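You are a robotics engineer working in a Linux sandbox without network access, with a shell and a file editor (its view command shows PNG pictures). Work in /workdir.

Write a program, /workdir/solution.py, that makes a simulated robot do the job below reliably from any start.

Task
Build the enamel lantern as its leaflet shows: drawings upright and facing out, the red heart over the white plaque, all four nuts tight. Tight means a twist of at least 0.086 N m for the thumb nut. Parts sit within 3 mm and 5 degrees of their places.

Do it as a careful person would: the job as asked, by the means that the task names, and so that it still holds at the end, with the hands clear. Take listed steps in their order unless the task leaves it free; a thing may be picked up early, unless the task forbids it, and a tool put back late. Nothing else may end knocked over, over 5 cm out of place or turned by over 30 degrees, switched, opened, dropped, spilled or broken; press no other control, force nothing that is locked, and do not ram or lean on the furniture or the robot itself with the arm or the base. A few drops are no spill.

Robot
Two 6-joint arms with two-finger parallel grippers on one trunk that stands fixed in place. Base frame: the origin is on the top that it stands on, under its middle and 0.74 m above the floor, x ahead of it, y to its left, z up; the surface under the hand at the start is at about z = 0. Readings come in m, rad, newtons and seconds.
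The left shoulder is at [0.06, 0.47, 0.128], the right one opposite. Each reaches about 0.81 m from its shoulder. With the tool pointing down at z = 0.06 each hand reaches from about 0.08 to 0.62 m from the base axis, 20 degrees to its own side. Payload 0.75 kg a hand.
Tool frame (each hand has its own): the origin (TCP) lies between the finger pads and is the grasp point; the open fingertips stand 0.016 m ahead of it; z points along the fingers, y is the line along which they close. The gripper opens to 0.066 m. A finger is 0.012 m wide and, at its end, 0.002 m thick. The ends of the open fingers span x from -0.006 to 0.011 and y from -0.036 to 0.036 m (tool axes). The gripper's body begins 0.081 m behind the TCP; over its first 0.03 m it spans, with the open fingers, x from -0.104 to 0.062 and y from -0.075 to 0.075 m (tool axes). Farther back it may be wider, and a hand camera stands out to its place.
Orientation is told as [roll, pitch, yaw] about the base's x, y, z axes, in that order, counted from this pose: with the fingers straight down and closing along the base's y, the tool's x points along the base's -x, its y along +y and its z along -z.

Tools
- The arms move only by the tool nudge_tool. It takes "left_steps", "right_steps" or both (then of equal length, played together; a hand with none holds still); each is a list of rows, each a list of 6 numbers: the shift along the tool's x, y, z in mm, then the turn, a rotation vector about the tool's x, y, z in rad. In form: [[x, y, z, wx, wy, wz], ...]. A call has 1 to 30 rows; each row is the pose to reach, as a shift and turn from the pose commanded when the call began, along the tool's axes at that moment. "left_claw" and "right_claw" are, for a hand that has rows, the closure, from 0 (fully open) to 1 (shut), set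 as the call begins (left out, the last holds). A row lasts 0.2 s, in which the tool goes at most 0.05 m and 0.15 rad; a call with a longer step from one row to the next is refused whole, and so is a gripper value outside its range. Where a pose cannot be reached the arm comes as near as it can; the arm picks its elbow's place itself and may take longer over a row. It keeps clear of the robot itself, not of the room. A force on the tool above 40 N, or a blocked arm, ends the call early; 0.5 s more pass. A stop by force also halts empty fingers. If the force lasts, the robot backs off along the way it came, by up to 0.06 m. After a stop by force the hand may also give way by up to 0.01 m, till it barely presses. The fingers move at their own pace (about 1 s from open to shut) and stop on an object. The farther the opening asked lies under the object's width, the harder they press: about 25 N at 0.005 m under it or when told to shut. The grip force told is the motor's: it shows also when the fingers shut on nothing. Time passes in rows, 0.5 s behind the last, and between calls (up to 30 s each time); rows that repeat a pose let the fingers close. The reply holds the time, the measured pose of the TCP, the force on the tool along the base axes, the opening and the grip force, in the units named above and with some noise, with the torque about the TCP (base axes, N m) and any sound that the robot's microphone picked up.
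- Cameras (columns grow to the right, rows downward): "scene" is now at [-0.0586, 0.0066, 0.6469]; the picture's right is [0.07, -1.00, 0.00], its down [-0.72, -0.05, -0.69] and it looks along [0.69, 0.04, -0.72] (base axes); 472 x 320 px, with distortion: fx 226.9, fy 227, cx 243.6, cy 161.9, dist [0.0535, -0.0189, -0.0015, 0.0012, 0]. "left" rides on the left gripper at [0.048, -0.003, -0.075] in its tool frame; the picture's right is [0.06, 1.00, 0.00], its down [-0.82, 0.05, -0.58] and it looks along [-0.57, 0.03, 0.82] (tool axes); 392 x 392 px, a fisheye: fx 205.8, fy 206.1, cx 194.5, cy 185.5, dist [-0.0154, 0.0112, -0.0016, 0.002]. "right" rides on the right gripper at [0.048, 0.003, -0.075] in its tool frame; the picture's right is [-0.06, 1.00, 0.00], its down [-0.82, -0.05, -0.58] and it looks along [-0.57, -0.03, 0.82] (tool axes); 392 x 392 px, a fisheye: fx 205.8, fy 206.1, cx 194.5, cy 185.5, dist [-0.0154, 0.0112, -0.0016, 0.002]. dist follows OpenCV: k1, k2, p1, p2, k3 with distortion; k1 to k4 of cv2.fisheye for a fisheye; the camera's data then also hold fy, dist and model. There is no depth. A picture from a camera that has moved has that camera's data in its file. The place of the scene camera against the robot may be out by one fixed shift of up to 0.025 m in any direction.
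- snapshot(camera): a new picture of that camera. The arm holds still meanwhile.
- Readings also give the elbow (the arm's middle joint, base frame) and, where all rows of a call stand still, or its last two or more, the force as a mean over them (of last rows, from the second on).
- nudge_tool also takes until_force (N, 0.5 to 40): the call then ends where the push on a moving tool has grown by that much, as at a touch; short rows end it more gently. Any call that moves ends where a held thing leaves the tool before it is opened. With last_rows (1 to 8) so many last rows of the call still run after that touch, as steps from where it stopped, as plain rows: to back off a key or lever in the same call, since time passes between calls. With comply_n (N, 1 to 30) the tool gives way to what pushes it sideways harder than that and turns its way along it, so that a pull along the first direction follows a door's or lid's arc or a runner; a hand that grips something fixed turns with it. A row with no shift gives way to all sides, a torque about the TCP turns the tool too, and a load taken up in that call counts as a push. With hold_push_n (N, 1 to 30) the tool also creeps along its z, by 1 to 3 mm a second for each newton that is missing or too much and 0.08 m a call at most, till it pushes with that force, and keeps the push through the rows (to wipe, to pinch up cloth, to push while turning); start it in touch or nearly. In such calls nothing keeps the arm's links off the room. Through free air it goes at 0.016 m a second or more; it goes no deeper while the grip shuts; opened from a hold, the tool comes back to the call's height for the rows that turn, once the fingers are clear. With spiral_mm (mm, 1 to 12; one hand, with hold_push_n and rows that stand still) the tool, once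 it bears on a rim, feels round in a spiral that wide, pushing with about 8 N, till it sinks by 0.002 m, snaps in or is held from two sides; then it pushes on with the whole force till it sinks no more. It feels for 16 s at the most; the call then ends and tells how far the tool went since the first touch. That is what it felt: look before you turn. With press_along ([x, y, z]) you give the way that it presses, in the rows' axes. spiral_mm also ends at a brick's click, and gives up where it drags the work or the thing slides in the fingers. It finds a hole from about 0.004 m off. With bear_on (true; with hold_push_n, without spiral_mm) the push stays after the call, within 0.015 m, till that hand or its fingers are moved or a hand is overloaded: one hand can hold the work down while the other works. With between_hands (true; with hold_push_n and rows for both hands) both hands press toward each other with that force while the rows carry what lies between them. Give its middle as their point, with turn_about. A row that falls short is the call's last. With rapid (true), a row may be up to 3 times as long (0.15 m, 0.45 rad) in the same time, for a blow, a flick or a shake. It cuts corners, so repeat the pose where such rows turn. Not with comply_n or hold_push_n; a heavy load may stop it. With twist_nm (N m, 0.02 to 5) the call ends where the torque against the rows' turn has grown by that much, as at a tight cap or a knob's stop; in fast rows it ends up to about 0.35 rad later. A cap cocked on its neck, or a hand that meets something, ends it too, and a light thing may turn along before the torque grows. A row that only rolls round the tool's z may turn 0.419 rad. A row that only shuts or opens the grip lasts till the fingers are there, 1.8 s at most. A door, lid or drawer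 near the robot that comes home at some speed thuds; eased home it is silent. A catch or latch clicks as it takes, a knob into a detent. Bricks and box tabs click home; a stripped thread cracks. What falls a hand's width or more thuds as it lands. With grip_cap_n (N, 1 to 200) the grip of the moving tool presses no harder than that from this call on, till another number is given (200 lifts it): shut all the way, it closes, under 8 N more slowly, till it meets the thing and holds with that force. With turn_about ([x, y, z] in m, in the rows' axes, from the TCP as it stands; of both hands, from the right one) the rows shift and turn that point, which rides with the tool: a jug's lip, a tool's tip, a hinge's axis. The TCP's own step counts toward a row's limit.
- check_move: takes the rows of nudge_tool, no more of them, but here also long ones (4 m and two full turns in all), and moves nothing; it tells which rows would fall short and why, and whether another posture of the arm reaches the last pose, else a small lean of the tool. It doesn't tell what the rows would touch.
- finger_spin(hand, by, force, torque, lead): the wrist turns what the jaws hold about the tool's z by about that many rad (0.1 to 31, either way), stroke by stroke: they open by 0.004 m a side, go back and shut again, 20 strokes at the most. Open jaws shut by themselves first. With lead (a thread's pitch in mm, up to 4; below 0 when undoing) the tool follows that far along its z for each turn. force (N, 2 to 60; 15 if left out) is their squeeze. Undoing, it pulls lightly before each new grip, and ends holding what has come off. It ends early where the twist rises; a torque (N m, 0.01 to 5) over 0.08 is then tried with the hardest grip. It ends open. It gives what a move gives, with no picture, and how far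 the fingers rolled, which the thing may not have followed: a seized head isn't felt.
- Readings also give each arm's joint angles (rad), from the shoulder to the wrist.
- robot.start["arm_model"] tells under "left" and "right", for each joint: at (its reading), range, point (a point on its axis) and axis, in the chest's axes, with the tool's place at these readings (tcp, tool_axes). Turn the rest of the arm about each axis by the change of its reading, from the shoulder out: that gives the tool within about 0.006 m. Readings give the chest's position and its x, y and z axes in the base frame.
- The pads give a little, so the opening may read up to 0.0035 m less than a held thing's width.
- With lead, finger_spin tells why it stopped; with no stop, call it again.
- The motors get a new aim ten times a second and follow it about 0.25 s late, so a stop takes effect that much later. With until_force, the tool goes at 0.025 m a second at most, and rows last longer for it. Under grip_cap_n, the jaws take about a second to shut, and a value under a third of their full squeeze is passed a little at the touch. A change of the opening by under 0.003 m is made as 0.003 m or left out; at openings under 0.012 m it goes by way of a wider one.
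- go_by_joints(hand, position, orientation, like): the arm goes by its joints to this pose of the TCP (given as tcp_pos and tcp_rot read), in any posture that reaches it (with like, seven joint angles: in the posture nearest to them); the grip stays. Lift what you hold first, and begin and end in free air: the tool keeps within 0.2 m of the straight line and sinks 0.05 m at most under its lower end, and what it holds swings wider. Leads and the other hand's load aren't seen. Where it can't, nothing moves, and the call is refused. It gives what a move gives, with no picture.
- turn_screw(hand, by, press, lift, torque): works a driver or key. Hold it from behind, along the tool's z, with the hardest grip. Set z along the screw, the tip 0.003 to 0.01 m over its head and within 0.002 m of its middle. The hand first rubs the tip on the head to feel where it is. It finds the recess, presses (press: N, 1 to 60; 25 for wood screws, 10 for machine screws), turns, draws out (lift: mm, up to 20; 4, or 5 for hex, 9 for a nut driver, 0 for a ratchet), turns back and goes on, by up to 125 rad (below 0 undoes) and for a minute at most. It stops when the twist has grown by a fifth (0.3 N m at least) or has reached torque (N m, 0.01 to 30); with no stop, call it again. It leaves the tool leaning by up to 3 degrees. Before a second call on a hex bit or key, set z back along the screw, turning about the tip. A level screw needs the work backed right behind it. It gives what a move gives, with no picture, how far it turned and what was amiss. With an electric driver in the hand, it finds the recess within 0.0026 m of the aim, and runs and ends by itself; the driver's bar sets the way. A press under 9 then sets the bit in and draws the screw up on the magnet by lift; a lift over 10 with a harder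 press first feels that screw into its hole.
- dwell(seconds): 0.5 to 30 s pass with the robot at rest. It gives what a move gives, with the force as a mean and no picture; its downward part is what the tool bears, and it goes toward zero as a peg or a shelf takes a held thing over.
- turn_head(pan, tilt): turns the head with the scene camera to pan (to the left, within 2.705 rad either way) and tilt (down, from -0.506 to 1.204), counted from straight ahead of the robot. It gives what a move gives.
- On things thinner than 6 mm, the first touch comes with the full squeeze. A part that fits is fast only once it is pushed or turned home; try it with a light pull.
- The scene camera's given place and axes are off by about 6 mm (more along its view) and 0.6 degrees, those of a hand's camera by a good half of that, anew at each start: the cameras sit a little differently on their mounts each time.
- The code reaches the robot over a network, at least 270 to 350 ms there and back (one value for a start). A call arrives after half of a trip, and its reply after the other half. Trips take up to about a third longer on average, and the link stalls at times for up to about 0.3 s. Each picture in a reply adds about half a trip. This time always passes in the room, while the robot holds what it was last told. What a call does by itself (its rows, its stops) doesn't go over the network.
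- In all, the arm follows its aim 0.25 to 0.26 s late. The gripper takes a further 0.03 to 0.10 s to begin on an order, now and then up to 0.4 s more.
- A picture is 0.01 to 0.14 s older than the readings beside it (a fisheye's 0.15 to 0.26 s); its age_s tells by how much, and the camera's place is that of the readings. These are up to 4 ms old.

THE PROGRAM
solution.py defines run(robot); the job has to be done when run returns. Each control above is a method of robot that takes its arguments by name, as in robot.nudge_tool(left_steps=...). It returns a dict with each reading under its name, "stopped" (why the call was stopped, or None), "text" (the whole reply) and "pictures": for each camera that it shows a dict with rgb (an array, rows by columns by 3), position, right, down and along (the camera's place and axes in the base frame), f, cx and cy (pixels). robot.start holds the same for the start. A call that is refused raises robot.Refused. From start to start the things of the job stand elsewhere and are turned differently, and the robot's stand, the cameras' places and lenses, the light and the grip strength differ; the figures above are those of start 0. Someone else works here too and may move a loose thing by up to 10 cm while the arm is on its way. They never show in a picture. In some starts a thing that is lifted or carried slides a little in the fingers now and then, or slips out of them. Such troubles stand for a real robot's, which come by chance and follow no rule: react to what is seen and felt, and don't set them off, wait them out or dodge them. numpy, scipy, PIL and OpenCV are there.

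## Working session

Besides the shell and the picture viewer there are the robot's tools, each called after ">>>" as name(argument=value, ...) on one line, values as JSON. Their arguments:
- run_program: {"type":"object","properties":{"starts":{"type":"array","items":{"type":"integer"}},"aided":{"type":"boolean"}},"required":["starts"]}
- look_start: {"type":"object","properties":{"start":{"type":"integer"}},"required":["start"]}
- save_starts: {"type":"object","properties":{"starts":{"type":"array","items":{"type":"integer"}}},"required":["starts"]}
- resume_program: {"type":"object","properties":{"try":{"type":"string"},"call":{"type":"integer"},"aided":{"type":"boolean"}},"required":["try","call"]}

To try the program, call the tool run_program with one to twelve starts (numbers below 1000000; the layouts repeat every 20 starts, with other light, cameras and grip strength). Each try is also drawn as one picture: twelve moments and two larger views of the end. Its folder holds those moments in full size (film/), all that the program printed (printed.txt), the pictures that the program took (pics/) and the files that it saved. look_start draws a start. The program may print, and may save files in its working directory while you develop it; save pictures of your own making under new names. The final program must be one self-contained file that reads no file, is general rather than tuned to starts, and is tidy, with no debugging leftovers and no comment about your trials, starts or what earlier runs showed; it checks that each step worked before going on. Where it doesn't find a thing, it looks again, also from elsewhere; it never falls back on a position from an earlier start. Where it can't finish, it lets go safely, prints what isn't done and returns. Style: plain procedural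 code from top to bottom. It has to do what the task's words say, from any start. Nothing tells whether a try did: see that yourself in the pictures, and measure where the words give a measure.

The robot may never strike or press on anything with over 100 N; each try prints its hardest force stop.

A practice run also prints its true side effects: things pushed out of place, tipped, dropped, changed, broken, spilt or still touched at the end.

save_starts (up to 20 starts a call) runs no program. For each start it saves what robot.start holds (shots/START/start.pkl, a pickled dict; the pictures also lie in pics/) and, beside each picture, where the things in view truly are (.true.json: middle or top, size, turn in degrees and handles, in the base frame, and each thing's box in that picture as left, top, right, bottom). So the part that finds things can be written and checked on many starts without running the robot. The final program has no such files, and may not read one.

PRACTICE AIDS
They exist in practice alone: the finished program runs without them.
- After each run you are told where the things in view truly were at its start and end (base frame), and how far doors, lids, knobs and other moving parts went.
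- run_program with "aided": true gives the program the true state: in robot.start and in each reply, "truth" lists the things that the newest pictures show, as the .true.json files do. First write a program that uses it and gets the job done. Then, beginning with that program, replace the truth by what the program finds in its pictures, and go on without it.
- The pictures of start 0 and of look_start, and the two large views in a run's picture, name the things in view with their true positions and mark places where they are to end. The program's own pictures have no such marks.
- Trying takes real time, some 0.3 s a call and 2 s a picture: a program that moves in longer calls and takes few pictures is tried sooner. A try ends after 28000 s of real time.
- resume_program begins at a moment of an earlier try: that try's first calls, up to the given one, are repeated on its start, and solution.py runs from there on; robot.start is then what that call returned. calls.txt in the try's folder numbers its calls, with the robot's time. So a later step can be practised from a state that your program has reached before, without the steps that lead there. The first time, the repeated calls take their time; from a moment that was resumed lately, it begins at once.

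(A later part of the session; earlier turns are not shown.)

>>> run_program(starts=[105,109,112,113,115,116,117,119,124,127,130,142])

```text
start 105: the program ran to its end; ended at 2544 s after 1113 calls; force stops 0; side effects: none; picture: runs/040_start105/film.png
truly, at the start (base frame, m): lantern base middle [0.234, 0.003, 0.057], turned -88.0 degrees; candle cup middle [0.251, 0.128, 0.011], turned 92.0 degrees; tea light middle [0.272, 0.207, 0.015], turned 100.0 degrees; grooved post middle [0.341, 0.121, 0.058], turned -88.0 degrees; grooved post middle [0.339, 0.181, 0.058], turned -88.0 degrees; grooved post middle [0.338, 0.241, 0.058], turned -88.0 degrees; grooved post middle [0.336, 0.301, 0.058], turned -88.0 degrees; red heart panel middle [0.359, -0.234, 0.045], turned -88.0 degrees; yellow star panel middle [0.29, -0.136, 0.045], turned -88.0 degrees; green leaf panel middle [0.293, -0.235, 0.045], turned -88.0 degrees; blue flower panel middle [0.356, -0.134, 0.045], turned -88.0 degrees; top frame middle [0.189, -0.183, 0.019], turned -88.0 degrees; copper dome middle [0.349, 0.4, 0.018], turned -86.0 degrees; thumb nut middle [0.166, 0.116, 0.014], turned 92.0 degrees; thumb nut middle [0.164, 0.176, 0.014], turned 92.0 degrees; thumb nut middle [0.213, 0.214, 0.014], turned 87.0 degrees
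truly, at the end (base frame, m): lantern base middle [0.236, 0.011, 0.057], turned -88.0 degrees; grooved post middle [0.194, 0.05, 0.056], turned -88.0 degrees; grooved post middle [0.197, -0.032, 0.056], turned -88.0 degrees; grooved post middle [0.278, -0.029, 0.056], turned -178.0 degrees; red heart panel middle [0.195, 0.009, 0.059], turned -88.0 degrees; yellow star panel middle [0.237, -0.031, 0.059], turned 2.0 degrees; blue flower panel middle [0.235, 0.051, 0.059], turned -178.0 degrees; top frame middle [0.236, 0.01, 0.098], turned -88.0 degrees; copper dome middle [0.236, 0.009, 0.114], turned -145.0 degrees; thumb nut middle [0.278, -0.029, 0.11], turned 12.0 degrees; thumb nut middle [0.196, -0.032, 0.11], turned -146.0 degrees; thumb nut middle [0.276, 0.053, 0.11], turned -158.0 degrees; thumb nut middle [0.194, 0.05, 0.11], turned 90.0 degrees; red towel middle [0.536, -0.38, 0.026], its own corners [[0.592, -0.469, 0.001], [0.482, -0.39, 0.001], [0.601, -0.346, 0.001], [0.504, -0.446, 0.018]], 16% lying open; post holder middle [0.342, 0.21, 0.021], turned -88.0 degrees; panel holder middle [0.32, -0.186, 0.015], turned -88.0 degrees
the red would not enter its seat
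the nut would not enter its seat
The lantern is built.

start 109: the program ran to its end; ended at 2084 s after 866 calls; force stops 0; side effects: none; picture: runs/040_start109/film.png
truly, at the start (base frame, m): lantern base middle [0.18, 0.01, 0.057], turned -90.0 degrees; candle cup middle [0.218, 0.141, 0.011], turned -150.0 degrees; tea light middle [0.205, 0.215, 0.015], turned 90.0 degrees; grooved post middle [0.29, 0.125, 0.058], turned -90.0 degrees; grooved post middle [0.29, 0.185, 0.058], turned -90.0 degrees; grooved post middle [0.29, 0.245, 0.058], turned -90.0 degrees; grooved post middle [0.29, 0.305, 0.058], turned -90.0 degrees; red heart panel middle [0.299, -0.23, 0.045], turned -90.0 degrees; yellow star panel middle [0.233, -0.13, 0.045], turned -90.0 degrees; green leaf panel middle [0.233, -0.23, 0.045], turned -90.0 degrees; blue flower panel middle [0.299, -0.13, 0.045], turned -90.0 degrees; top frame middle [0.13, -0.175, 0.019], turned -90.0 degrees; copper dome middle [0.304, 0.395, 0.018], turned 147.0 degrees; thumb nut middle [0.115, 0.125, 0.014], turned 90.0 degrees; thumb nut middle [0.115, 0.185, 0.014], turned 90.0 degrees; thumb nut middle [0.115, 0.245, 0.014], turned 90.0 degrees
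truly, at the end (base frame, m): lantern base middle [0.185, 0.022, 0.057], turned -91.0 degrees; grooved post middle [0.145, 0.064, 0.056], turned -92.0 degrees; grooved post middle [0.227, 0.063, 0.056], turned -91.0 degrees; grooved post middle [0.143, -0.018, 0.056], turned -91.0 degrees; grooved post middle [0.225, -0.019, 0.056], turned 179.0 degrees; red heart panel middle [0.144, 0.023, 0.059], turned -91.0 degrees; yellow star panel middle [0.185, -0.019, 0.059], turned -1.0 degrees; green leaf panel middle [0.226, 0.022, 0.059], turned 89.0 degrees; top frame middle [0.186, 0.022, 0.098], turned -90.0 degrees; copper dome middle [0.186, 0.022, 0.114], turned 86.0 degrees; thumb nut middle [0.226, -0.019, 0.11], turned -167.0 degrees; thumb nut middle [0.144, -0.018, 0.11], turned -146.0 degrees; thumb nut middle [0.227, 0.063, 0.11], turned -138.0 degrees; thumb nut middle [0.145, 0.064, 0.11], turned -58.0 degrees; red towel middle [0.486, -0.38, 0.026], its own corners [[0.542, -0.469, 0.001], [0.432, -0.39, 0.001], [0.551, -0.346, 0.001], [0.455, -0.446, 0.018]], 16% lying open; post holder middle [0.29, 0.214, 0.021], turned -90.0 degrees
The lantern is built.

start 112: the program ran to its end; ended at 2118 s after 891 calls; force stops 0; side effects: none; picture: runs/040_start112/film.png
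truly, at the start (base frame, m): lantern base middle [0.23, -0.04, 0.057], turned -90.0 degrees; candle cup middle [0.228, 0.079, 0.011], turned -73.0 degrees; tea light middle [0.24, 0.161, 0.015], turned 86.0 degrees; grooved post middle [0.34, 0.075, 0.058], turned -90.0 degrees; grooved post middle [0.34, 0.135, 0.058], turned -90.0 degrees; grooved post middle [0.34, 0.195, 0.058], turned -90.0 degrees; grooved post middle [0.34, 0.255, 0.058], turned -90.0 degrees; red heart panel middle [0.349, -0.28, 0.045], turned -90.0 degrees; yellow star panel middle [0.283, -0.18, 0.045], turned -90.0 degrees; green leaf panel middle [0.283, -0.28, 0.045], turned -90.0 degrees; blue flower panel middle [0.349, -0.18, 0.045], turned -90.0 degrees; top frame middle [0.18, -0.225, 0.019], turned -90.0 degrees; copper dome middle [0.153, 0.349, 0.018], turned 138.0 degrees; thumb nut middle [0.165, 0.075, 0.014], turned 90.0 degrees; thumb nut middle [0.248, 0.218, 0.014], turned -68.0 degrees; thumb nut middle [0.165, 0.195, 0.014], turned 90.0 degrees
truly, at the end (base frame, m): lantern base middle [0.233, -0.038, 0.057], turned -98.0 degrees; grooved post middle [0.198, 0.009, 0.056], turned -98.0 degrees; grooved post middle [0.279, -0.003, 0.056], turned -98.0 degrees; grooved post middle [0.187, -0.072, 0.056], turned -98.0 degrees; grooved post middle [0.268, -0.084, 0.056], turned -98.0 degrees; red heart panel middle [0.193, -0.032, 0.059], turned -98.0 degrees; yellow star panel middle [0.228, -0.078, 0.059], turned -8.0 degrees; green leaf panel middle [0.274, -0.044, 0.059], turned 82.0 degrees; top frame middle [0.233, -0.038, 0.098], turned -98.0 degrees; copper dome middle [0.234, -0.038, 0.114], turned 114.0 degrees; thumb nut middle [0.268, -0.084, 0.11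], turned -152.0 degrees; thumb nut middle [0.279, -0.003, 0.11], turned 42.0 degrees; thumb nut middle [0.186, -0.073, 0.11], turned -170.0 degrees; thumb nut middle [0.198, 0.008, 0.11], turned 75.0 degrees; red towel middle [0.536, -0.43, 0.026], its own corners [[0.592, -0.519, 0.001], [0.482, -0.44, 0.001], [0.601, -0.396, 0.001], [0.505, -0.496, 0.018]], 16% lying open; panel holder middle [0.308, -0.23, 0.015], turned -91.0 degrees
The lantern is built.

start 113: the program ran to its end; ended at 2038 s after 845 calls; force stops 0; side effects: none; picture: runs/040_start113/film.png
truly, at the start (base frame, m): lantern base middle [0.192, -0.001, 0.057], turned -91.0 degrees; candle cup middle [0.206, 0.109, 0.011], turned 99.0 degrees; tea light middle [0.207, 0.173, 0.015], turned -88.0 degrees; grooved post middle [0.304, 0.112, 0.058], turned -91.0 degrees; grooved post middle [0.306, 0.172, 0.058], turned -91.0 degrees; grooved post middle [0.307, 0.232, 0.058], turned -91.0 degrees; grooved post middle [0.309, 0.292, 0.058], turned -91.0 degrees; red heart panel middle [0.304, -0.243, 0.045], turned -91.0 degrees; yellow star panel middle [0.241, -0.142, 0.045], turned -91.0 degrees; green leaf panel middle [0.238, -0.242, 0.045], turned -91.0 degrees; blue flower panel middle [0.307, -0.143, 0.045], turned -91.0 degrees; top frame middle [0.137, -0.184, 0.019], turned -91.0 degrees; copper dome middle [0.219, 0.289, 0.024], turned 89.0 degrees; thumb nut middle [0.13, 0.116, 0.014], turned 89.0 degrees; thumb nut middle [0.131, 0.176, 0.014], turned 89.0 degrees; thumb nut middle [0.133, 0.236, 0.014], turned 89.0 degrees
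truly, at the end (base frame, m): lantern base middle [0.194, 0.01, 0.057], turned -90.0 degrees; grooved post middle [0.153, 0.051, 0.056], turned -90.0 degrees; grooved post middle [0.153, -0.032, 0.056], turned -90.0 degrees; grooved post middle [0.235, -0.032, 0.056], turned 180.0 degrees; red heart panel middle [0.153, 0.009, 0.059], turned -90.0 degrees; yellow star panel middle [0.194, -0.032, 0.059], turned 0.0 degrees; top frame middle [0.193, 0.01, 0.098], turned -90.0 degrees; copper dome middle [0.194, 0.009, 0.114], turned 59.0 degrees; thumb nut middle [0.234, -0.032, 0.11], turned -121.0 degrees; thumb nut middle [0.152, -0.031, 0.11], turned -143.0 degrees; thumb nut middle [0.235, 0.05, 0.11], turned -135.0 degrees; thumb nut middle [0.153, 0.051, 0.11], turned -101.0 degrees; red towel middle [0.486, -0.38, 0.026], its own corners [[0.542, -0.469, 0.001], [0.432, -0.39, 0.001], [0.551, -0.346, 0.001], [0.455, -0.446, 0.018]], 16% lying open; post holder middle [0.306, 0.2, 0.021], turned -91.0 degrees; panel holder middle [0.27, -0.193, 0.015], turned -92.0 degrees
the nut is not where it was
The lantern is built.

start 115: the program ran to its end; ended at 2632 s after 1071 calls; force stops 0; side effects: none; picture: runs/040_start115/film.png
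truly, at the start (base frame, m): lantern base middle [0.23, -0.04, 0.057], turned -90.0 degrees; candle cup middle [0.267, 0.083, 0.011], turned -176.0 degrees; tea light middle [0.255, 0.165, 0.015], turned 90.0 degrees; grooved post middle [0.34, 0.075, 0.058], turned -90.0 degrees; grooved post middle [0.34, 0.135, 0.058], turned -90.0 degrees; grooved post middle [0.34, 0.195, 0.058], turned -90.0 degrees; grooved post middle [0.34, 0.255, 0.058], turned -90.0 degrees; red heart panel middle [0.349, -0.28, 0.045], turned -90.0 degrees; yellow star panel middle [0.283, -0.18, 0.045], turned -90.0 degrees; green leaf panel middle [0.283, -0.28, 0.045], turned -90.0 degrees; blue flower panel middle [0.349, -0.18, 0.045], turned -90.0 degrees; top frame middle [0.18, -0.225, 0.019], turned -90.0 degrees; copper dome middle [0.237, 0.29, 0.024], turned 64.0 degrees; thumb nut middle [0.165, 0.075, 0.014], turned 90.0 degrees; thumb nut middle [0.17, 0.204, 0.014], turned -31.0 degrees; thumb nut middle [0.265, 0.216, 0.014], turned -27.0 degrees
truly, at the end (base frame, m): lantern base middle [0.224, -0.035, 0.057], turned -95.0 degrees; grooved post middle [0.187, 0.009, 0.056], turned -95.0 degrees; grooved post middle [0.269, 0.002, 0.056], turned -95.0 degrees; grooved post middle [0.179, -0.073, 0.056], turned 174.0 degrees; grooved post middle [0.261, -0.079, 0.056], turned 175.0 degrees; red heart panel middle [0.183, -0.032, 0.059], turned -95.0 degrees; yellow star panel middle [0.22, -0.076, 0.059], turned -5.0 degrees; green leaf panel middle [0.265, -0.039, 0.059], turned 85.0 degrees; top frame middle [0.223, -0.035, 0.098], turned -95.0 degrees; copper dome middle [0.224, -0.036, 0.114], turned 44.0 degrees; thumb nut middle [0.261, -0.08, 0.11],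 turned 110.0 degrees; thumb nut middle [0.179, -0.072, 0.11], turned 38.0 degrees; thumb nut middle [0.268, 0.002, 0.11], turned 83.0 degrees; thumb nut middle [0.187, 0.009, 0.11], turned -176.0 degrees; red towel middle [0.536, -0.43, 0.026], its own corners [[0.592, -0.519, 0.001], [0.482, -0.44, 0.001], [0.601, -0.396, 0.001], [0.505, -0.496, 0.018]], 16% lying open; panel holder middle [0.312, -0.23, 0.015], turned -90.0 degrees
the cup is not where it was
the cup would not enter its seat
the nut is no longer in the right hand
The lantern is built.

start 116: the program ran to its end; ended at 2271 s after 958 calls; force stops 0; side effects: none; picture: runs/040_start116/film.png
truly, at the start (base frame, m): lantern base middle [0.28, 0.01, 0.057], turned -90.0 degrees; candle cup middle [0.3, 0.135, 0.011], turned 90.0 degrees; tea light middle [0.288, 0.223, 0.015], turned -169.0 degrees; grooved post middle [0.39, 0.125, 0.058], turned -90.0 degrees; grooved post middle [0.39, 0.185, 0.058], turned -90.0 degrees; grooved post middle [0.39, 0.245, 0.058], turned -90.0 degrees; grooved post middle [0.39, 0.305, 0.058], turned -90.0 degrees; red heart panel middle [0.399, -0.23, 0.045], turned -90.0 degrees; yellow star panel middle [0.333, -0.13, 0.045], turned -90.0 degrees; green leaf panel middle [0.333, -0.23, 0.045], turned -90.0 degrees; blue flower panel middle [0.399, -0.13, 0.045], turned -90.0 degrees; top frame middle [0.23, -0.175, 0.019], turned -90.0 degrees; copper dome middle [0.251, 0.361, 0.022], turned 161.0 degrees; thumb nut middle [0.215, 0.125, 0.014], turned 90.0 degrees; thumb nut middle [0.333, 0.276, 0.014], turned 153.0 degrees; thumb nut middle [0.215, 0.245, 0.014], turned 90.0 degrees
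truly, at the end (base frame, m): lantern base middle [0.28, 0.012, 0.057], turned -93.0 degrees; grooved post middle [0.241, 0.055, 0.056], turned -93.0 degrees; grooved post middle [0.237, -0.026, 0.056], turned -95.0 degrees; grooved post middle [0.319, -0.031, 0.056], turned 177.0 degrees; red heart panel middle [0.239, 0.014, 0.059], turned -93.0 degrees; yellow star panel middle [0.278, -0.029, 0.059], turned -3.0 degrees; blue flower panel middle [0.282, 0.052, 0.059], turned 177.0 degrees; top frame middle [0.28, 0.013, 0.098], turned -93.0 degrees; copper dome middle [0.28, 0.013, 0.114], turned 127.0 degrees; thumb nut middle [0.319, -0.031, 0.11], turned 52.0 degrees; thumb nut middle [0.323, 0.051, 0.11], turned -95.0 degrees; thumb nut middle [0.237, -0.026, 0.11], turned -117.0 degrees; thumb nut middle [0.241, 0.056, 0.11], turned 26.0 degrees; red towel middle [0.586, -0.38, 0.026], its own corners [[0.642, -0.469, 0.001], [0.532, -0.39, 0.001], [0.651, -0.346, 0.001], [0.554, -0.446, 0.018]], 16% lying open; post holder middle [0.391, 0.214, 0.021], turned -90.0 degrees; panel holder middle [0.361, -0.182, 0.015], turned -90.0 degrees
The lantern is built.

start 117: the program ran to its end; ended at 2352 s after 966 calls; force stops 0; side effects: none; picture: runs/040_start117/film.png
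truly, at the start (base frame, m): lantern base middle [0.33, -0.04, 0.057], turned -90.0 degrees; candle cup middle [0.35, 0.085, 0.011], turned 90.0 degrees; tea light middle [0.366, 0.169, 0.015], turned 86.0 degrees; grooved post middle [0.44, 0.075, 0.058], turned -90.0 degrees; grooved post middle [0.44, 0.135, 0.058], turned -90.0 degrees; grooved post middle [0.44, 0.195, 0.058], turned -90.0 degrees; grooved post middle [0.44, 0.255, 0.058], turned -90.0 degrees; red heart panel middle [0.449, -0.28, 0.045], turned -90.0 degrees; yellow star panel middle [0.383, -0.18, 0.045], turned -90.0 degrees; green leaf panel middle [0.383, -0.28, 0.045], turned -90.0 degrees; blue flower panel middle [0.449, -0.18, 0.045], turned -90.0 degrees; top frame middle [0.28, -0.225, 0.019], turned -90.0 degrees; copper dome middle [0.447, 0.348, 0.018], turned 133.0 degrees; thumb nut middle [0.265, 0.075, 0.014], turned 90.0 degrees; thumb nut middle [0.265, 0.135, 0.014], turned 90.0 degrees; thumb nut middle [0.265, 0.195, 0.014], turned 90.0 degrees
truly, at the end (base frame, m): lantern base middle [0.289, -0.011, 0.057], turned -99.0 degrees; grooved post middle [0.256, 0.036, 0.056], turned -100.0 degrees; grooved post middle [0.337, 0.023, 0.056], turned -100.0 degrees; grooved post middle [0.242, -0.044, 0.056], turned 171.0 degrees; grooved post middle [0.323, -0.058, 0.056], turned 170.0 degrees; red heart panel middle [0.249, -0.004, 0.059], turned -100.0 degrees; yellow star panel middle [0.283, -0.051, 0.059], turned -10.0 degrees; top frame middle [0.29, -0.011, 0.098], turned -99.0 degrees; copper dome middle [0.29, -0.012, 0.114], turned 80.0 degrees; thumb nut middle [0.323, -0.058, 0.11], turned -171.0 degrees; thumb nut middle [0.242, -0.045, 0.11], turned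 -174.0 degrees; thumb nut middle [0.336, 0.023, 0.11], turned -136.0 degrees; thumb nut middle [0.255, 0.036, 0.11], turned -51.0 degrees; panel holder middle [0.409, -0.23, 0.015], turned -91.0 degrees; red towel middle [0.636, -0.43, 0.026], its own corners [[0.692, -0.519, 0.001], [0.582, -0.44, 0.001], [0.701, -0.396, 0.001], [0.605, -0.496, 0.018]], 16% lying open; post holder middle [0.44, 0.165, 0.021], turned -90.0 degrees
The lantern is built.

start 119: the program ran to its end; ended at 2253 s after 926 calls; force stops 0; side effects: none; picture: runs/040_start119/film.png
truly, at the start (base frame, m): lantern base middle [0.33, -0.04, 0.057], turned -90.0 degrees; candle cup middle [0.35, 0.085, 0.011], turned 90.0 degrees; tea light middle [0.362, 0.171, 0.015], turned -172.0 degrees; grooved post middle [0.44, 0.075, 0.058], turned -90.0 degrees; grooved post middle [0.44, 0.135, 0.058], turned -90.0 degrees; grooved post middle [0.44, 0.195, 0.058], turned -90.0 degrees; grooved post middle [0.44, 0.255, 0.058], turned -90.0 degrees; red heart panel middle [0.449, -0.28, 0.045], turned -90.0 degrees; yellow star panel middle [0.383, -0.18, 0.045], turned -90.0 degrees; green leaf panel middle [0.383, -0.28, 0.045], turned -90.0 degrees; blue flower panel middle [0.449, -0.18, 0.045], turned -90.0 degrees; top frame middle [0.28, -0.225, 0.019], turned -90.0 degrees; copper dome middle [0.339, 0.317, 0.022], turned 32.0 degrees; thumb nut middle [0.265, 0.075, 0.014], turned 90.0 degrees; thumb nut middle [0.314, 0.15, 0.014], turned -29.0 degrees; thumb nut middle [0.265, 0.195, 0.014], turned 90.0 degrees
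truly, at the end (base frame, m): lantern base middle [0.294, -0.031, 0.057], turned -90.0 degrees; grooved post middle [0.253, 0.01, 0.056], turned -90.0 degrees; grooved post middle [0.253, -0.072, 0.056], turned -90.0 degrees; grooved post middle [0.335, -0.071, 0.056], turned -180.0 degrees; red heart panel middle [0.253, -0.031, 0.059], turned -90.0 degrees; yellow star panel middle [0.294, -0.072, 0.059], turned 0.0 degrees; blue flower panel middle [0.294, 0.011, 0.059], turned -179.0 degrees; top frame middle [0.295, -0.03, 0.098], turned -90.0 degrees; copper dome middle [0.295, -0.031, 0.114], turned -11.0 degrees; thumb nut middle [0.335, -0.071, 0.11], turned -12.0 degrees; thumb nut middle [0.253, -0.072, 0.11], turned 110.0 degrees; thumb nut middle [0.335, 0.011, 0.11], turned -128.0 degrees; thumb nut middle [0.253, 0.01, 0.11], turned -72.0 degrees; panel holder middle [0.41, -0.23, 0.015], turned -89.0 degrees; red towel middle [0.636, -0.43, 0.026], its own corners [[0.692, -0.519, 0.001], [0.582, -0.44, 0.001], [0.701, -0.396, 0.001], [0.605, -0.496, 0.018]], 16% lying open; post holder middle [0.439, 0.168, 0.021], turned -90.0 degrees
The lantern is built.

start 124: the program ran to its end; ended at 1815 s after 705 calls; force stops 1, the hardest at 40 N; side effects: none; picture: runs/040_start124/film.png
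truly, at the start (base frame, m): lantern base middle [0.23, -0.04, 0.057], turned -90.0 degrees; candle cup middle [0.25, 0.065, 0.011], turned 107.0 degrees; tea light middle [0.233, 0.135, 0.015], turned -42.0 degrees; grooved post middle [0.34, 0.075, 0.058], turned -90.0 degrees; grooved post middle [0.34, 0.135, 0.058], turned -90.0 degrees; grooved post middle [0.34, 0.195, 0.058], turned -90.0 degrees; grooved post middle [0.34, 0.255, 0.058], turned -90.0 degrees; red heart panel middle [0.349, -0.28, 0.045], turned -90.0 degrees; yellow star panel middle [0.283, -0.18, 0.045], turned -90.0 degrees; green leaf panel middle [0.283, -0.28, 0.045], turned -90.0 degrees; blue flower panel middle [0.349, -0.18, 0.045], turned -90.0 degrees; top frame middle [0.18, -0.225, 0.019], turned -90.0 degrees; copper dome middle [0.249, 0.323, 0.021], turned 41.0 degrees; thumb nut middle [0.165, 0.075, 0.014], turned 90.0 degrees; thumb nut middle [0.254, 0.22, 0.014], turned 138.0 degrees; thumb nut middle [0.165, 0.195, 0.014], turned 90.0 degrees
truly, at the end (base frame, m): lantern base middle [0.235, -0.038, 0.057], turned -88.0 degrees; tea light middle [0.236, -0.039, 0.032], turned -69.0 degrees; grooved post middle [0.193, 0.001, 0.057], turned -87.0 degrees; grooved post middle [0.196, -0.081, 0.057], turned -88.0 degrees; grooved post middle [0.278, -0.078, 0.056], turned -89.0 degrees; red heart panel middle [0.195, -0.04, 0.059], turned -88.0 degrees; yellow star panel middle [0.236, -0.079, 0.059], turned 3.0 degrees; green leaf panel middle [0.277, -0.036, 0.059], turned 92.0 degrees; blue flower panel middle [0.234, 0.003, 0.059], turned -177.0 degrees; top frame middle [0.235, -0.038, 0.098], turned -87.0 degrees; copper dome middle [0.249, 0.324, 0.021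], turned 41.0 degrees; thumb nut middle [0.278, -0.078, 0.11], turned -138.0 degrees; thumb nut middle [0.091, 0.002, 0.01], turned 102.0 degrees; thumb nut middle [0.087, -0.075, 0.008], turned 78.0 degrees; thumb nut middle [0.096, -0.058, 0.01], turned 165.0 degrees; red towel middle [0.536, -0.43, 0.026], its own corners [[0.592, -0.519, 0.001], [0.482, -0.44, 0.001], [0.601, -0.396, 0.001], [0.505, -0.496, 0.018]], 16% lying open
the nut is no longer in the right hand
the nut is not where it was
the nut is not where it was
no hand can take the nut to its seat
the nut is not where it was
the right arm was stopped on its way
no hand can take the nut to its seat
giving up
Not done: nut, nut, nut, dome

start 127: the program ran to its end; ended at 2385 s after 983 calls; force stops 0; side effects: none; picture: runs/040_start127/film.png
truly, at the start (base frame, m): lantern base middle [0.341, -0.042, 0.057], turned -90.0 degrees; candle cup middle [0.361, 0.083, 0.011], turned 90.0 degrees; tea light middle [0.383, 0.183, 0.015], turned 81.0 degrees; grooved post middle [0.451, 0.073, 0.058], turned -90.0 degrees; grooved post middle [0.451, 0.133, 0.058], turned -90.0 degrees; grooved post middle [0.45, 0.193, 0.058], turned -90.0 degrees; grooved post middle [0.45, 0.253, 0.058], turned -90.0 degrees; red heart panel middle [0.461, -0.282, 0.045], turned -90.0 degrees; yellow star panel middle [0.394, -0.182, 0.045], turned -90.0 degrees; green leaf panel middle [0.395, -0.282, 0.045], turned -90.0 degrees; blue flower panel middle [0.46, -0.182, 0.045], turned -90.0 degrees; top frame middle [0.292, -0.227, 0.019], turned -90.0 degrees; copper dome middle [0.245, 0.352, 0.018], turned 81.0 degrees; thumb nut middle [0.276, 0.073, 0.014], turned 90.0 degrees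; thumb nut middle [0.327, 0.143, 0.014], turned 145.0 degrees; thumb nut middle [0.275, 0.193, 0.014], turned 90.0 degrees
truly, at the end (base frame, m): lantern base middle [0.298, -0.033, 0.057], turned -92.0 degrees; grooved post middle [0.259, 0.009, 0.056], turned -92.0 degrees; grooved post middle [0.256, -0.073, 0.056], turned 178.0 degrees; grooved post middle [0.338, -0.076, 0.056], turned 178.0 degrees; red heart panel middle [0.258, -0.032, 0.059], turned -92.0 degrees; yellow star panel middle [0.298, -0.074, 0.059], turned -2.0 degrees; blue flower panel middle [0.301, 0.007, 0.059], turned 178.0 degrees; top frame middle [0.298, -0.034, 0.098], turned -92.0 degrees; copper dome middle [0.298, -0.034, 0.114], turned 49.0 degrees; thumb nut middle [0.338, -0.076, 0.11], turned 177.0 degrees; thumb nut middle [0.256, -0.073, 0.11], turned -144.0 degrees; thumb nut middle [0.341, 0.006, 0.11], turned -142.0 degrees; thumb nut middle [0.259, 0.009, 0.11], turned -170.0 degrees; panel holder middle [0.418, -0.232, 0.015], turned -89.0 degrees; red towel middle [0.636, -0.43, 0.026], its own corners [[0.692, -0.519, 0.001], [0.582, -0.44, 0.001], [0.701, -0.396, 0.001], [0.604, -0.496, 0.018]], 16% lying open; post holder middle [0.449, 0.164, 0.021], turned -89.0 degrees
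the left hand cannot reach [ 0.306 -0.03   0.14 ]
the left hand cannot reach [ 0.306 -0.03   0.14 ]
the left hand cannot reach [ 0.31  -0.032  0.14 ]
The lantern is built.

start 130: the program ran to its end; ended at 2456 s after 1007 calls; force stops 0; side effects: none; picture: runs/040_start130/film.png
truly, at the start (base frame, m): lantern base middle [0.23, -0.04, 0.057], turned -90.0 degrees; candle cup middle [0.266, 0.079, 0.011], turned -29.0 degrees; tea light middle [0.255, 0.165, 0.015], turned 90.0 degrees; grooved post middle [0.34, 0.075, 0.058], turned -90.0 degrees; grooved post middle [0.34, 0.135, 0.058], turned -90.0 degrees; grooved post middle [0.34, 0.195, 0.058], turned -90.0 degrees; grooved post middle [0.34, 0.255, 0.058], turned -90.0 degrees; red heart panel middle [0.349, -0.28, 0.045], turned -90.0 degrees; yellow star panel middle [0.283, -0.18, 0.045], turned -90.0 degrees; green leaf panel middle [0.283, -0.28, 0.045], turned -90.0 degrees; blue flower panel middle [0.349, -0.18, 0.045], turned -90.0 degrees; top frame middle [0.18, -0.225, 0.019], turned -90.0 degrees; copper dome middle [0.211, 0.308, 0.023], turned -75.0 degrees; thumb nut middle [0.165, 0.075, 0.014], turned 90.0 degrees; thumb nut middle [0.145, 0.202, 0.014], turned -3.0 degrees; thumb nut middle [0.254, 0.215, 0.014], turned -177.0 degrees
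truly, at the end (base frame, m): lantern base middle [0.223, -0.031, 0.057], turned -93.0 degrees; grooved post middle [0.184, 0.012, 0.056], turned -92.0 degrees; grooved post middle [0.266, 0.008, 0.056], turned -94.0 degrees; grooved post middle [0.18, -0.07, 0.056], turned -93.0 degrees; grooved post middle [0.262, -0.074, 0.056], turned 177.0 degrees; red heart panel middle [0.182, -0.029, 0.059], turned -93.0 degrees; yellow star panel middle [0.221, -0.072, 0.059], turned -3.0 degrees; top frame middle [0.223, -0.031, 0.098], turned -93.0 degrees; copper dome middle [0.223, -0.032, 0.114], turned -108.0 degrees; thumb nut middle [0.262, -0.074, 0.11], turned -157.0 degrees; thumb nut middle [0.18, -0.07, 0.11], turned 84.0 degrees; thumb nut middle [0.266, 0.008, 0.11], turned -55.0 degrees; thumb nut middle [0.184, 0.012, 0.11], turned -1.0 degrees; red towel middle [0.536, -0.43, 0.026], its own corners [[0.592, -0.519, 0.001], [0.482, -0.44, 0.001], [0.601, -0.396, 0.001], [0.504, -0.496, 0.018]], 16% lying open; panel holder middle [0.312, -0.231, 0.015], turned -91.0 degrees; post holder middle [0.338, 0.167, 0.021], turned -89.0 degrees
the nut is no longer in the right hand
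The lantern is built.

start 142: the program ran to its end; ended at 2132 s after 872 calls; force stops 0; side effects: none; picture: runs/040_start142/film.png
truly, at the start (base frame, m): lantern base middle [0.243, -0.037, 0.057], turned -90.0 degrees; candle cup middle [0.264, 0.088, 0.011], turned 90.0 degrees; tea light middle [0.241, 0.168, 0.015], turned -64.0 degrees; grooved post middle [0.354, 0.077, 0.058], turned -90.0 degrees; grooved post middle [0.354, 0.137, 0.058], turned -90.0 degrees; grooved post middle [0.355, 0.197, 0.058], turned -90.0 degrees; grooved post middle [0.355, 0.257, 0.058], turned -90.0 degrees; red heart panel middle [0.359, -0.278, 0.045], turned -90.0 degrees; yellow star panel middle [0.294, -0.177, 0.045], turned -90.0 degrees; green leaf panel middle [0.293, -0.277, 0.045], turned -90.0 degrees; blue flower panel middle [0.36, -0.178, 0.045], turned -90.0 degrees; top frame middle [0.191, -0.221, 0.019], turned -90.0 degrees; copper dome middle [0.232, 0.27, 0.024], turned -14.0 degrees; thumb nut middle [0.179, 0.079, 0.014], turned 90.0 degrees; thumb nut middle [0.179, 0.139, 0.014], turned 90.0 degrees; thumb nut middle [0.18, 0.199, 0.014], turned 90.0 degrees
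truly, at the end (base frame, m): lantern base middle [0.246, -0.027, 0.057], turned -94.0 degrees; grooved post middle [0.209, 0.017, 0.056], turned -94.0 degrees; grooved post middle [0.291, 0.011, 0.056], turned -94.0 degrees; grooved post middle [0.202, -0.066, 0.056], turned 176.0 degrees; grooved post middle [0.285, -0.072, 0.056], turned 176.0 degrees; red heart panel middle [0.205, -0.025, 0.059], turned -95.0 degrees; yellow star panel middle [0.243, -0.068, 0.059], turned -4.0 degrees; top frame middle [0.247, -0.027, 0.098], turned -94.0 degrees; copper dome middle [0.247, -0.028, 0.114], turned -33.0 degrees; thumb nut middle [0.284, -0.071, 0.11], turned -154.0 degrees; thumb nut middle [0.203, -0.065, 0.11], turned -152.0 degrees; thumb nut middle [0.29, 0.01, 0.11], turned -125.0 degrees; thumb nut middle [0.209, 0.016, 0.11], turned 27.0 degrees; red towel middle [0.536, -0.43, 0.026], its own corners [[0.592, -0.519, 0.001], [0.482, -0.44, 0.001], [0.601, -0.396, 0.001], [0.505, -0.496, 0.018]], 16% lying open; panel holder middle [0.319, -0.228, 0.015], turned -90.0 degrees; post holder middle [0.356, 0.168, 0.021], turned -90.0 degrees
the nut is not where it was
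The lantern is built.
```

```bash
cd /workdir; cp solution.py dev/solution_040.py; cp -r dev/src dev/src_040; ls runs/040_start124; cat runs/040_start124/printed.txt; grep -v "nudge_tool$\|snapshot$" runs/040_start124/calls.txt | head; tail -3 runs/040_start124/calls.txt; ls runs/040_start124/pics/*.png | sed 's#.*/##; s#.png##' | tr '\n' ' ' | tail -c 1300
```

```text
calls.txt
film
film.png
pics
printed.txt
solution.py
the nut is no longer in the right hand
the nut is not where it was
the nut is not where it was
no hand can take the nut to its seat
the nut is not where it was
the right arm was stopped on its way
no hand can take the nut to its seat
giving up
Not done: nut, nut, nut, dome
703 1810.9 s nudge_tool
704 1812.8 s nudge_tool
705 1814.8 s nudge_tool
right 336_left 337_right 340_left 341_right 350_right 355_right 358_right 368_left 369_right 371_left 372_right 374_left 375_right 377_left 378_right 380_left 381_right 391_right 394_right 397_right 408_left 409_right 411_left 412_right 414_left 415_right 417_left 418_right 420_left 421_right 423_left 424_right 427_left 428_right 430_left 431_right 433_left 434_right 436_left 437_right 439_left 440_right 442_left 443_right 445_left 446_right 448_left 449_right 459_right 462_right 464_right 469_right 474_left 475_right 477_left 478_right 480_left 481_right 483_left 484_right 486_left 487_right 489_left 490_right 492_left 493_right 499_right 503_right 505_right 509_right 514_left 515_right 517_left 518_right 520_left 521_right 523_left 524_right 526_left 527_right 530_left 531_right 533_left 534_right 536_left 537_right 548_right 550_right 557_right 563_right 565_right 571_right 577_right 584_right 590_right 595_right 597_right 599_right 609_left 611_left 615_left 618_left 624_left 630_right 632_right 645_scene 647_left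 649_left 653_left 656_left 662_left 669_scene 672_left 674_left 678_left 681_left 687_left 693_right 701_scene 702_scene 705_left 710_right 714_left 717_right 723_scene 726_right 728_right 735_scene 736_scene 739_left 748_scene 749_scene 752_left 757_right 761_left 
```

View /workdir/runs/040_start124/film.png

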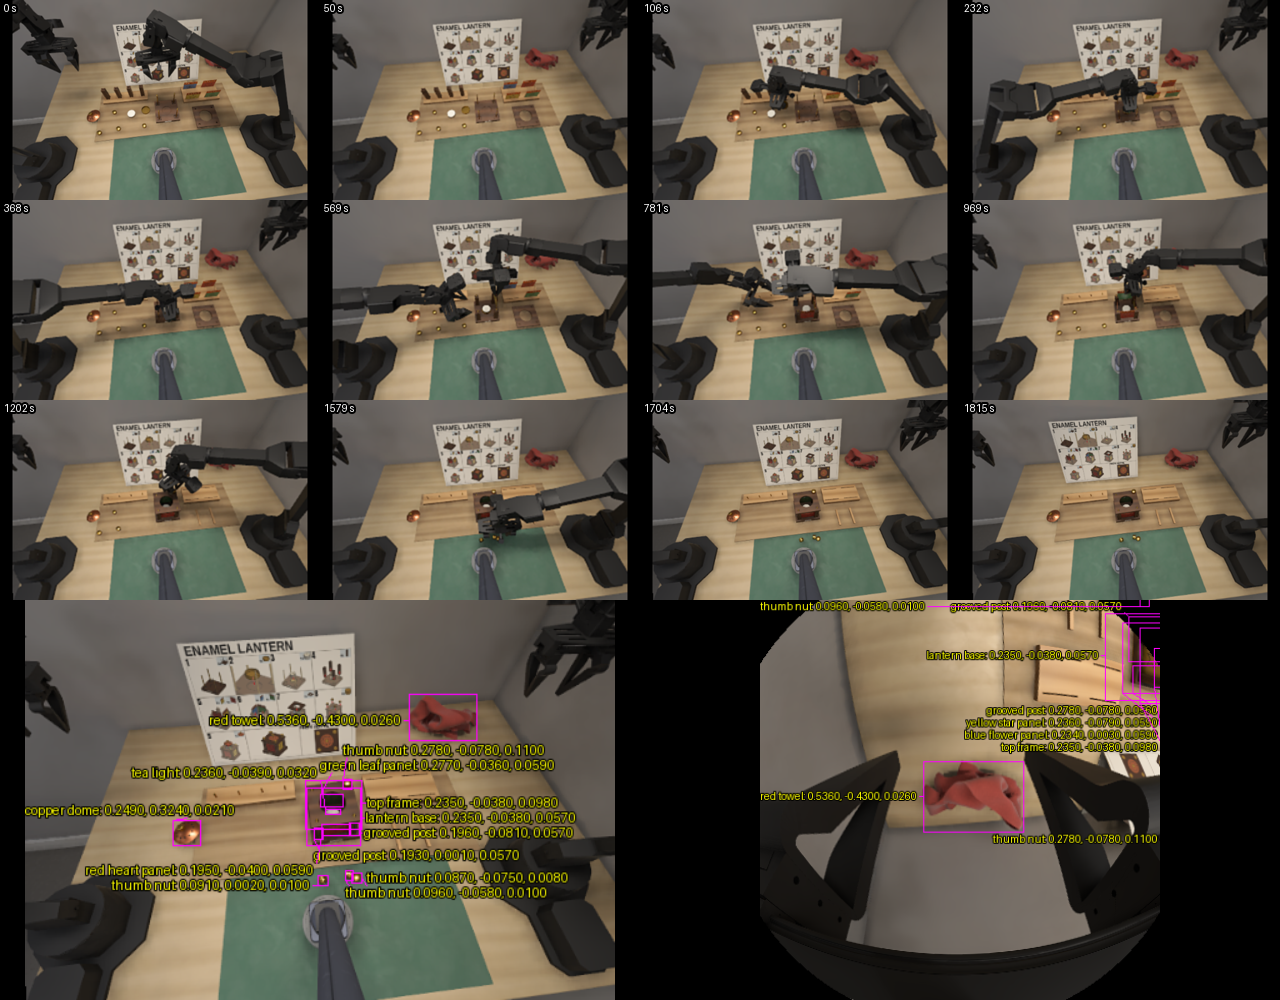

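```bash
cd /workdir && cmp solution.py dev/solution_040.py && echo same && wc solution.py && cat runs/040_start124/printed.txt | tail -60 && ls runs/040_start124 && wc -l runs/040_start124/calls.txt
```

```text
same
 1492  9321 68498 solution.py
the nut is no longer in the right hand
the nut is not where it was
the nut is not where it was
no hand can take the nut to its seat
the nut is not where it was
the right arm was stopped on its way
no hand can take the nut to its seat
giving up
Not done: nut, nut, nut, dome
calls.txt
film
film.png
pics
printed.txt
solution.py
705 runs/040_start124/calls.txt
```

```bash
cd /workdir && cat dev/src/z_run.py
```

```text
# ---------------------------------------------------------------- the job

def steps():
    """The leaflet's steps: which parts may serve, and their seat on the base."""
    return [(["cup"], pose((0, 0, RECESS_FLOOR * MM))), (["light"], pose((0, 0, (RECESS_FLOOR + 1) * MM))),
            *[(POSTS, pose((x * MM, y * MM, POCKET_FLOOR * MM))) for x, y in CORNERS],
            *[([name], upright(0, 0, (POST_TOP - 70) * MM, side * np.pi / 2) @ pose((-PITCH * MM, 0, 0)))
              for name, side in (("yellow", 1), ("red", 0), ("blue", -1), ("green", 2))],
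            (["frame"], pose((0, 0, POST_TOP * MM))),
            *[(NUTS, pose((x * MM, y * MM, FRAME_TOP * MM))) for x, y in CORNERS],
            (["dome"], pose((0, 0, (FRAME_TOP - 6) * MM)))]


def lift_clear(hand):
    rise(hand, np.clip(0.14 - where(hand)[2, 3], 0.015, 0.1), 0.02)


def draw_base_near():
    """Slides the base toward the robot's middle if a seat is too far for its hand. It is held between its edge and its recess."""
    middle = where("base")[:2, 3]
    left, right = [ARMS[hand]["points"][0, :2] for hand in HANDS]
    if norm(middle - left) < 0.55 and norm(middle + [0, PITCH * MM] - right) < 0.572:
        return
    way = np.array([0.26, -0.01]) - middle
    grip = grip_on("base", np.pi / 2, 0)
    hand = min(HANDS, key=lambda hand: effort(hand, "base", where("base") @ grip, 0.11))
    come_down("base", hand, grip)
    close_on("base", hand, grip)
    before = where(hand)
    glide(hand, pose((*unit(way) * min(norm(way), 0.052), 0)) @ before, pace=0.004, learn=False)
    follow(hand, [ARMS[hand]["q"]], learn=False)
    FRAMES["base"]["local"] = pose(difference(where(hand), before)[:3] * [1, 1, 0]) @ FRAMES["base"]["local"]
    fade("base", 1, MOVED)
    set_opening(hand, jaws_for("base"))
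    rise(hand, 0.03, 0.006)
    look_at(hand, "base")
    lift_clear(hand)


def shared_spots(name):
    """Level places that both hands reach, the roomiest first. The board's edges are left out."""
    poses, spots = {other: M for other, M in all_poses().items() if other != name}, []
    for x, y in product(np.arange(0.09, 0.35, 0.01), np.arange(-0.1, 0.11, 0.01)):
        along = carry(inverse(STATE["board"]), (x, y, 0))[0]
        stretch = max(norm(arm["points"][0, :2] - [x, y]) for arm in ARMS.values())
        if stretch < 0.565 and along < 0.12 and abs(along + 0.112) > 0.025:
            room = min(clearance(np.array([[x, y, 0.1]]), poses), 3 * clearance(np.array([[x, y, 0.03]]), poses) - 0.01)
            spots.append((room - 0.1 * stretch, pose((x, y, 0.006 if along > -0.112 else 0.001))))
    return [M for _, M in sorted(spots, key=lambda item: -item[0])]


def pass_over(name, seat):
    """Moves a part to where the hand that reaches its seat can take it."""
    for spot in shared_spots(name)[:40:4] if kind(name) in (*ROUND, "post") else ():
        first = plan(name, where(name), spot, 0.04, (0.35, -0.35))
        if first and plan(name, spot, where("base") @ seat, approach_height(name, seat)):
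            hand, grip, turn = first
            log("plan pass", name, hand, spot[:3, 3] * 1000)
            pick(name, hand, grip)
            set_down(hand, spot @ turn)
            look_at(hand, name)
            return lift_clear(hand)
    raise RuntimeError("no hand can take the %s to its seat" % kind(name))


def clear_hands(keep):
    """Lifts both hands out of the way. With keep, a hand keeps a part that is bound for its seat; else it puts it back."""
    for hand in sorted(HANDS, key=lambda hand: not ARMS[hand].get("watching")):
        arm = ARMS[hand]
        if arm["held"]:
            rise(hand, max(0.125 - where(arm["held"])[2, 3], 0.005))
        if arm["held"] and not (keep and arm["held"] in SEATS):
            set_down(hand, FRAMES[arm["held"]]["taken"])
        if not arm["held"]:
            set_opening(hand, min(arm["opening"] + 0.01, OPEN))
            if not arm.get("watching"):
                lift_clear(hand)
        park(hand)
        if arm["held"]:
            see_held(picture(hand), hand)


def fetch(names, seat):
    """Takes up one of these parts with the hand and the grip that suit the seat. Returns its name."""
    free = [name for name in names if name in loose_parts()]
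    if not any(map(known, free)):
        look_for(free[:1])
    found = sorted(filter(known, free), key=lambda name: where(name)[1, 3] * (1 if name in NUTS else -1))
    name = found[STATE["attempt"] // 2 % len(found)]
    SEATS.pop(name, None)
    for _ in range(2):
        route = plan(name, where(name), where("base") @ seat, approach_height(name, seat))
        if route:
            hand, grip, turn = route
            SEATS[name] = seat @ turn
            if name in NUTS:
                SEATS[name] = SEATS[name] @ upright(0, 0, 0, WIND + roll_angle(hand, reach(hand, seat_of(name) @ grip)))
            log("plan", name, hand, difference(where(name) @ grip, pose(R=DOWN)) * 1000)
            pick(name, hand, grip)
            return name
        pass_over(name, seat)
    raise RuntimeError("no hand can take the %s to its seat" % kind(name))


def fit(names, seat):
    """Fits one of these parts to the seat, or goes on with the one that was begun."""
    begun = [name for name in names if name not in loose_parts() and not FRAMES[name].get("done")]
    name = begun[0] if begun else fetch(names, seat)
    hand = FRAMES[name]["hand"]
    if fitted(name):
        travel(hand, raised(where(name) @ ARMS[hand]["grip"], 0.03), jaws_for(name))
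    else:
        enter(hand)
    (screw_down if name in NUTS else lower)(hand, name)
    lift_clear(hand)
    FRAMES[name]["done"] = True
    log("DONE", [name])


def persist(step, *arguments):
    """Does a step. Where something goes wrong, it clears the hands, looks round and tries again."""
    for attempt in range(7):
        STATE["attempt"] = attempt
        try:
            if attempt:
                clear_hands(keep=attempt % 3)
                look_for(["base"])
            return step(*arguments)
        except (RuntimeError, STATE["robot"].Refused) as trouble:
            print(trouble)
            log("FAIL", trouble)
    raise RuntimeError("giving up")


def run(robot):
    set_up(robot)
    to_do = steps()
    try:
        survey()
        persist(draw_base_near)
        while to_do:
            persist(fit, *to_do[0])
            to_do.pop(0)
    except (RuntimeError, robot.Refused) as trouble:
        print(trouble)
    for _ in range(2):
        try:
            clear_hands(keep=False)
            break
        except (RuntimeError, robot.Refused) as trouble:
            print(trouble)
    print("Not done: " + ", ".join(kind(names[0]) for names, _ in to_do) if to_do else "The lantern is built.")
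```

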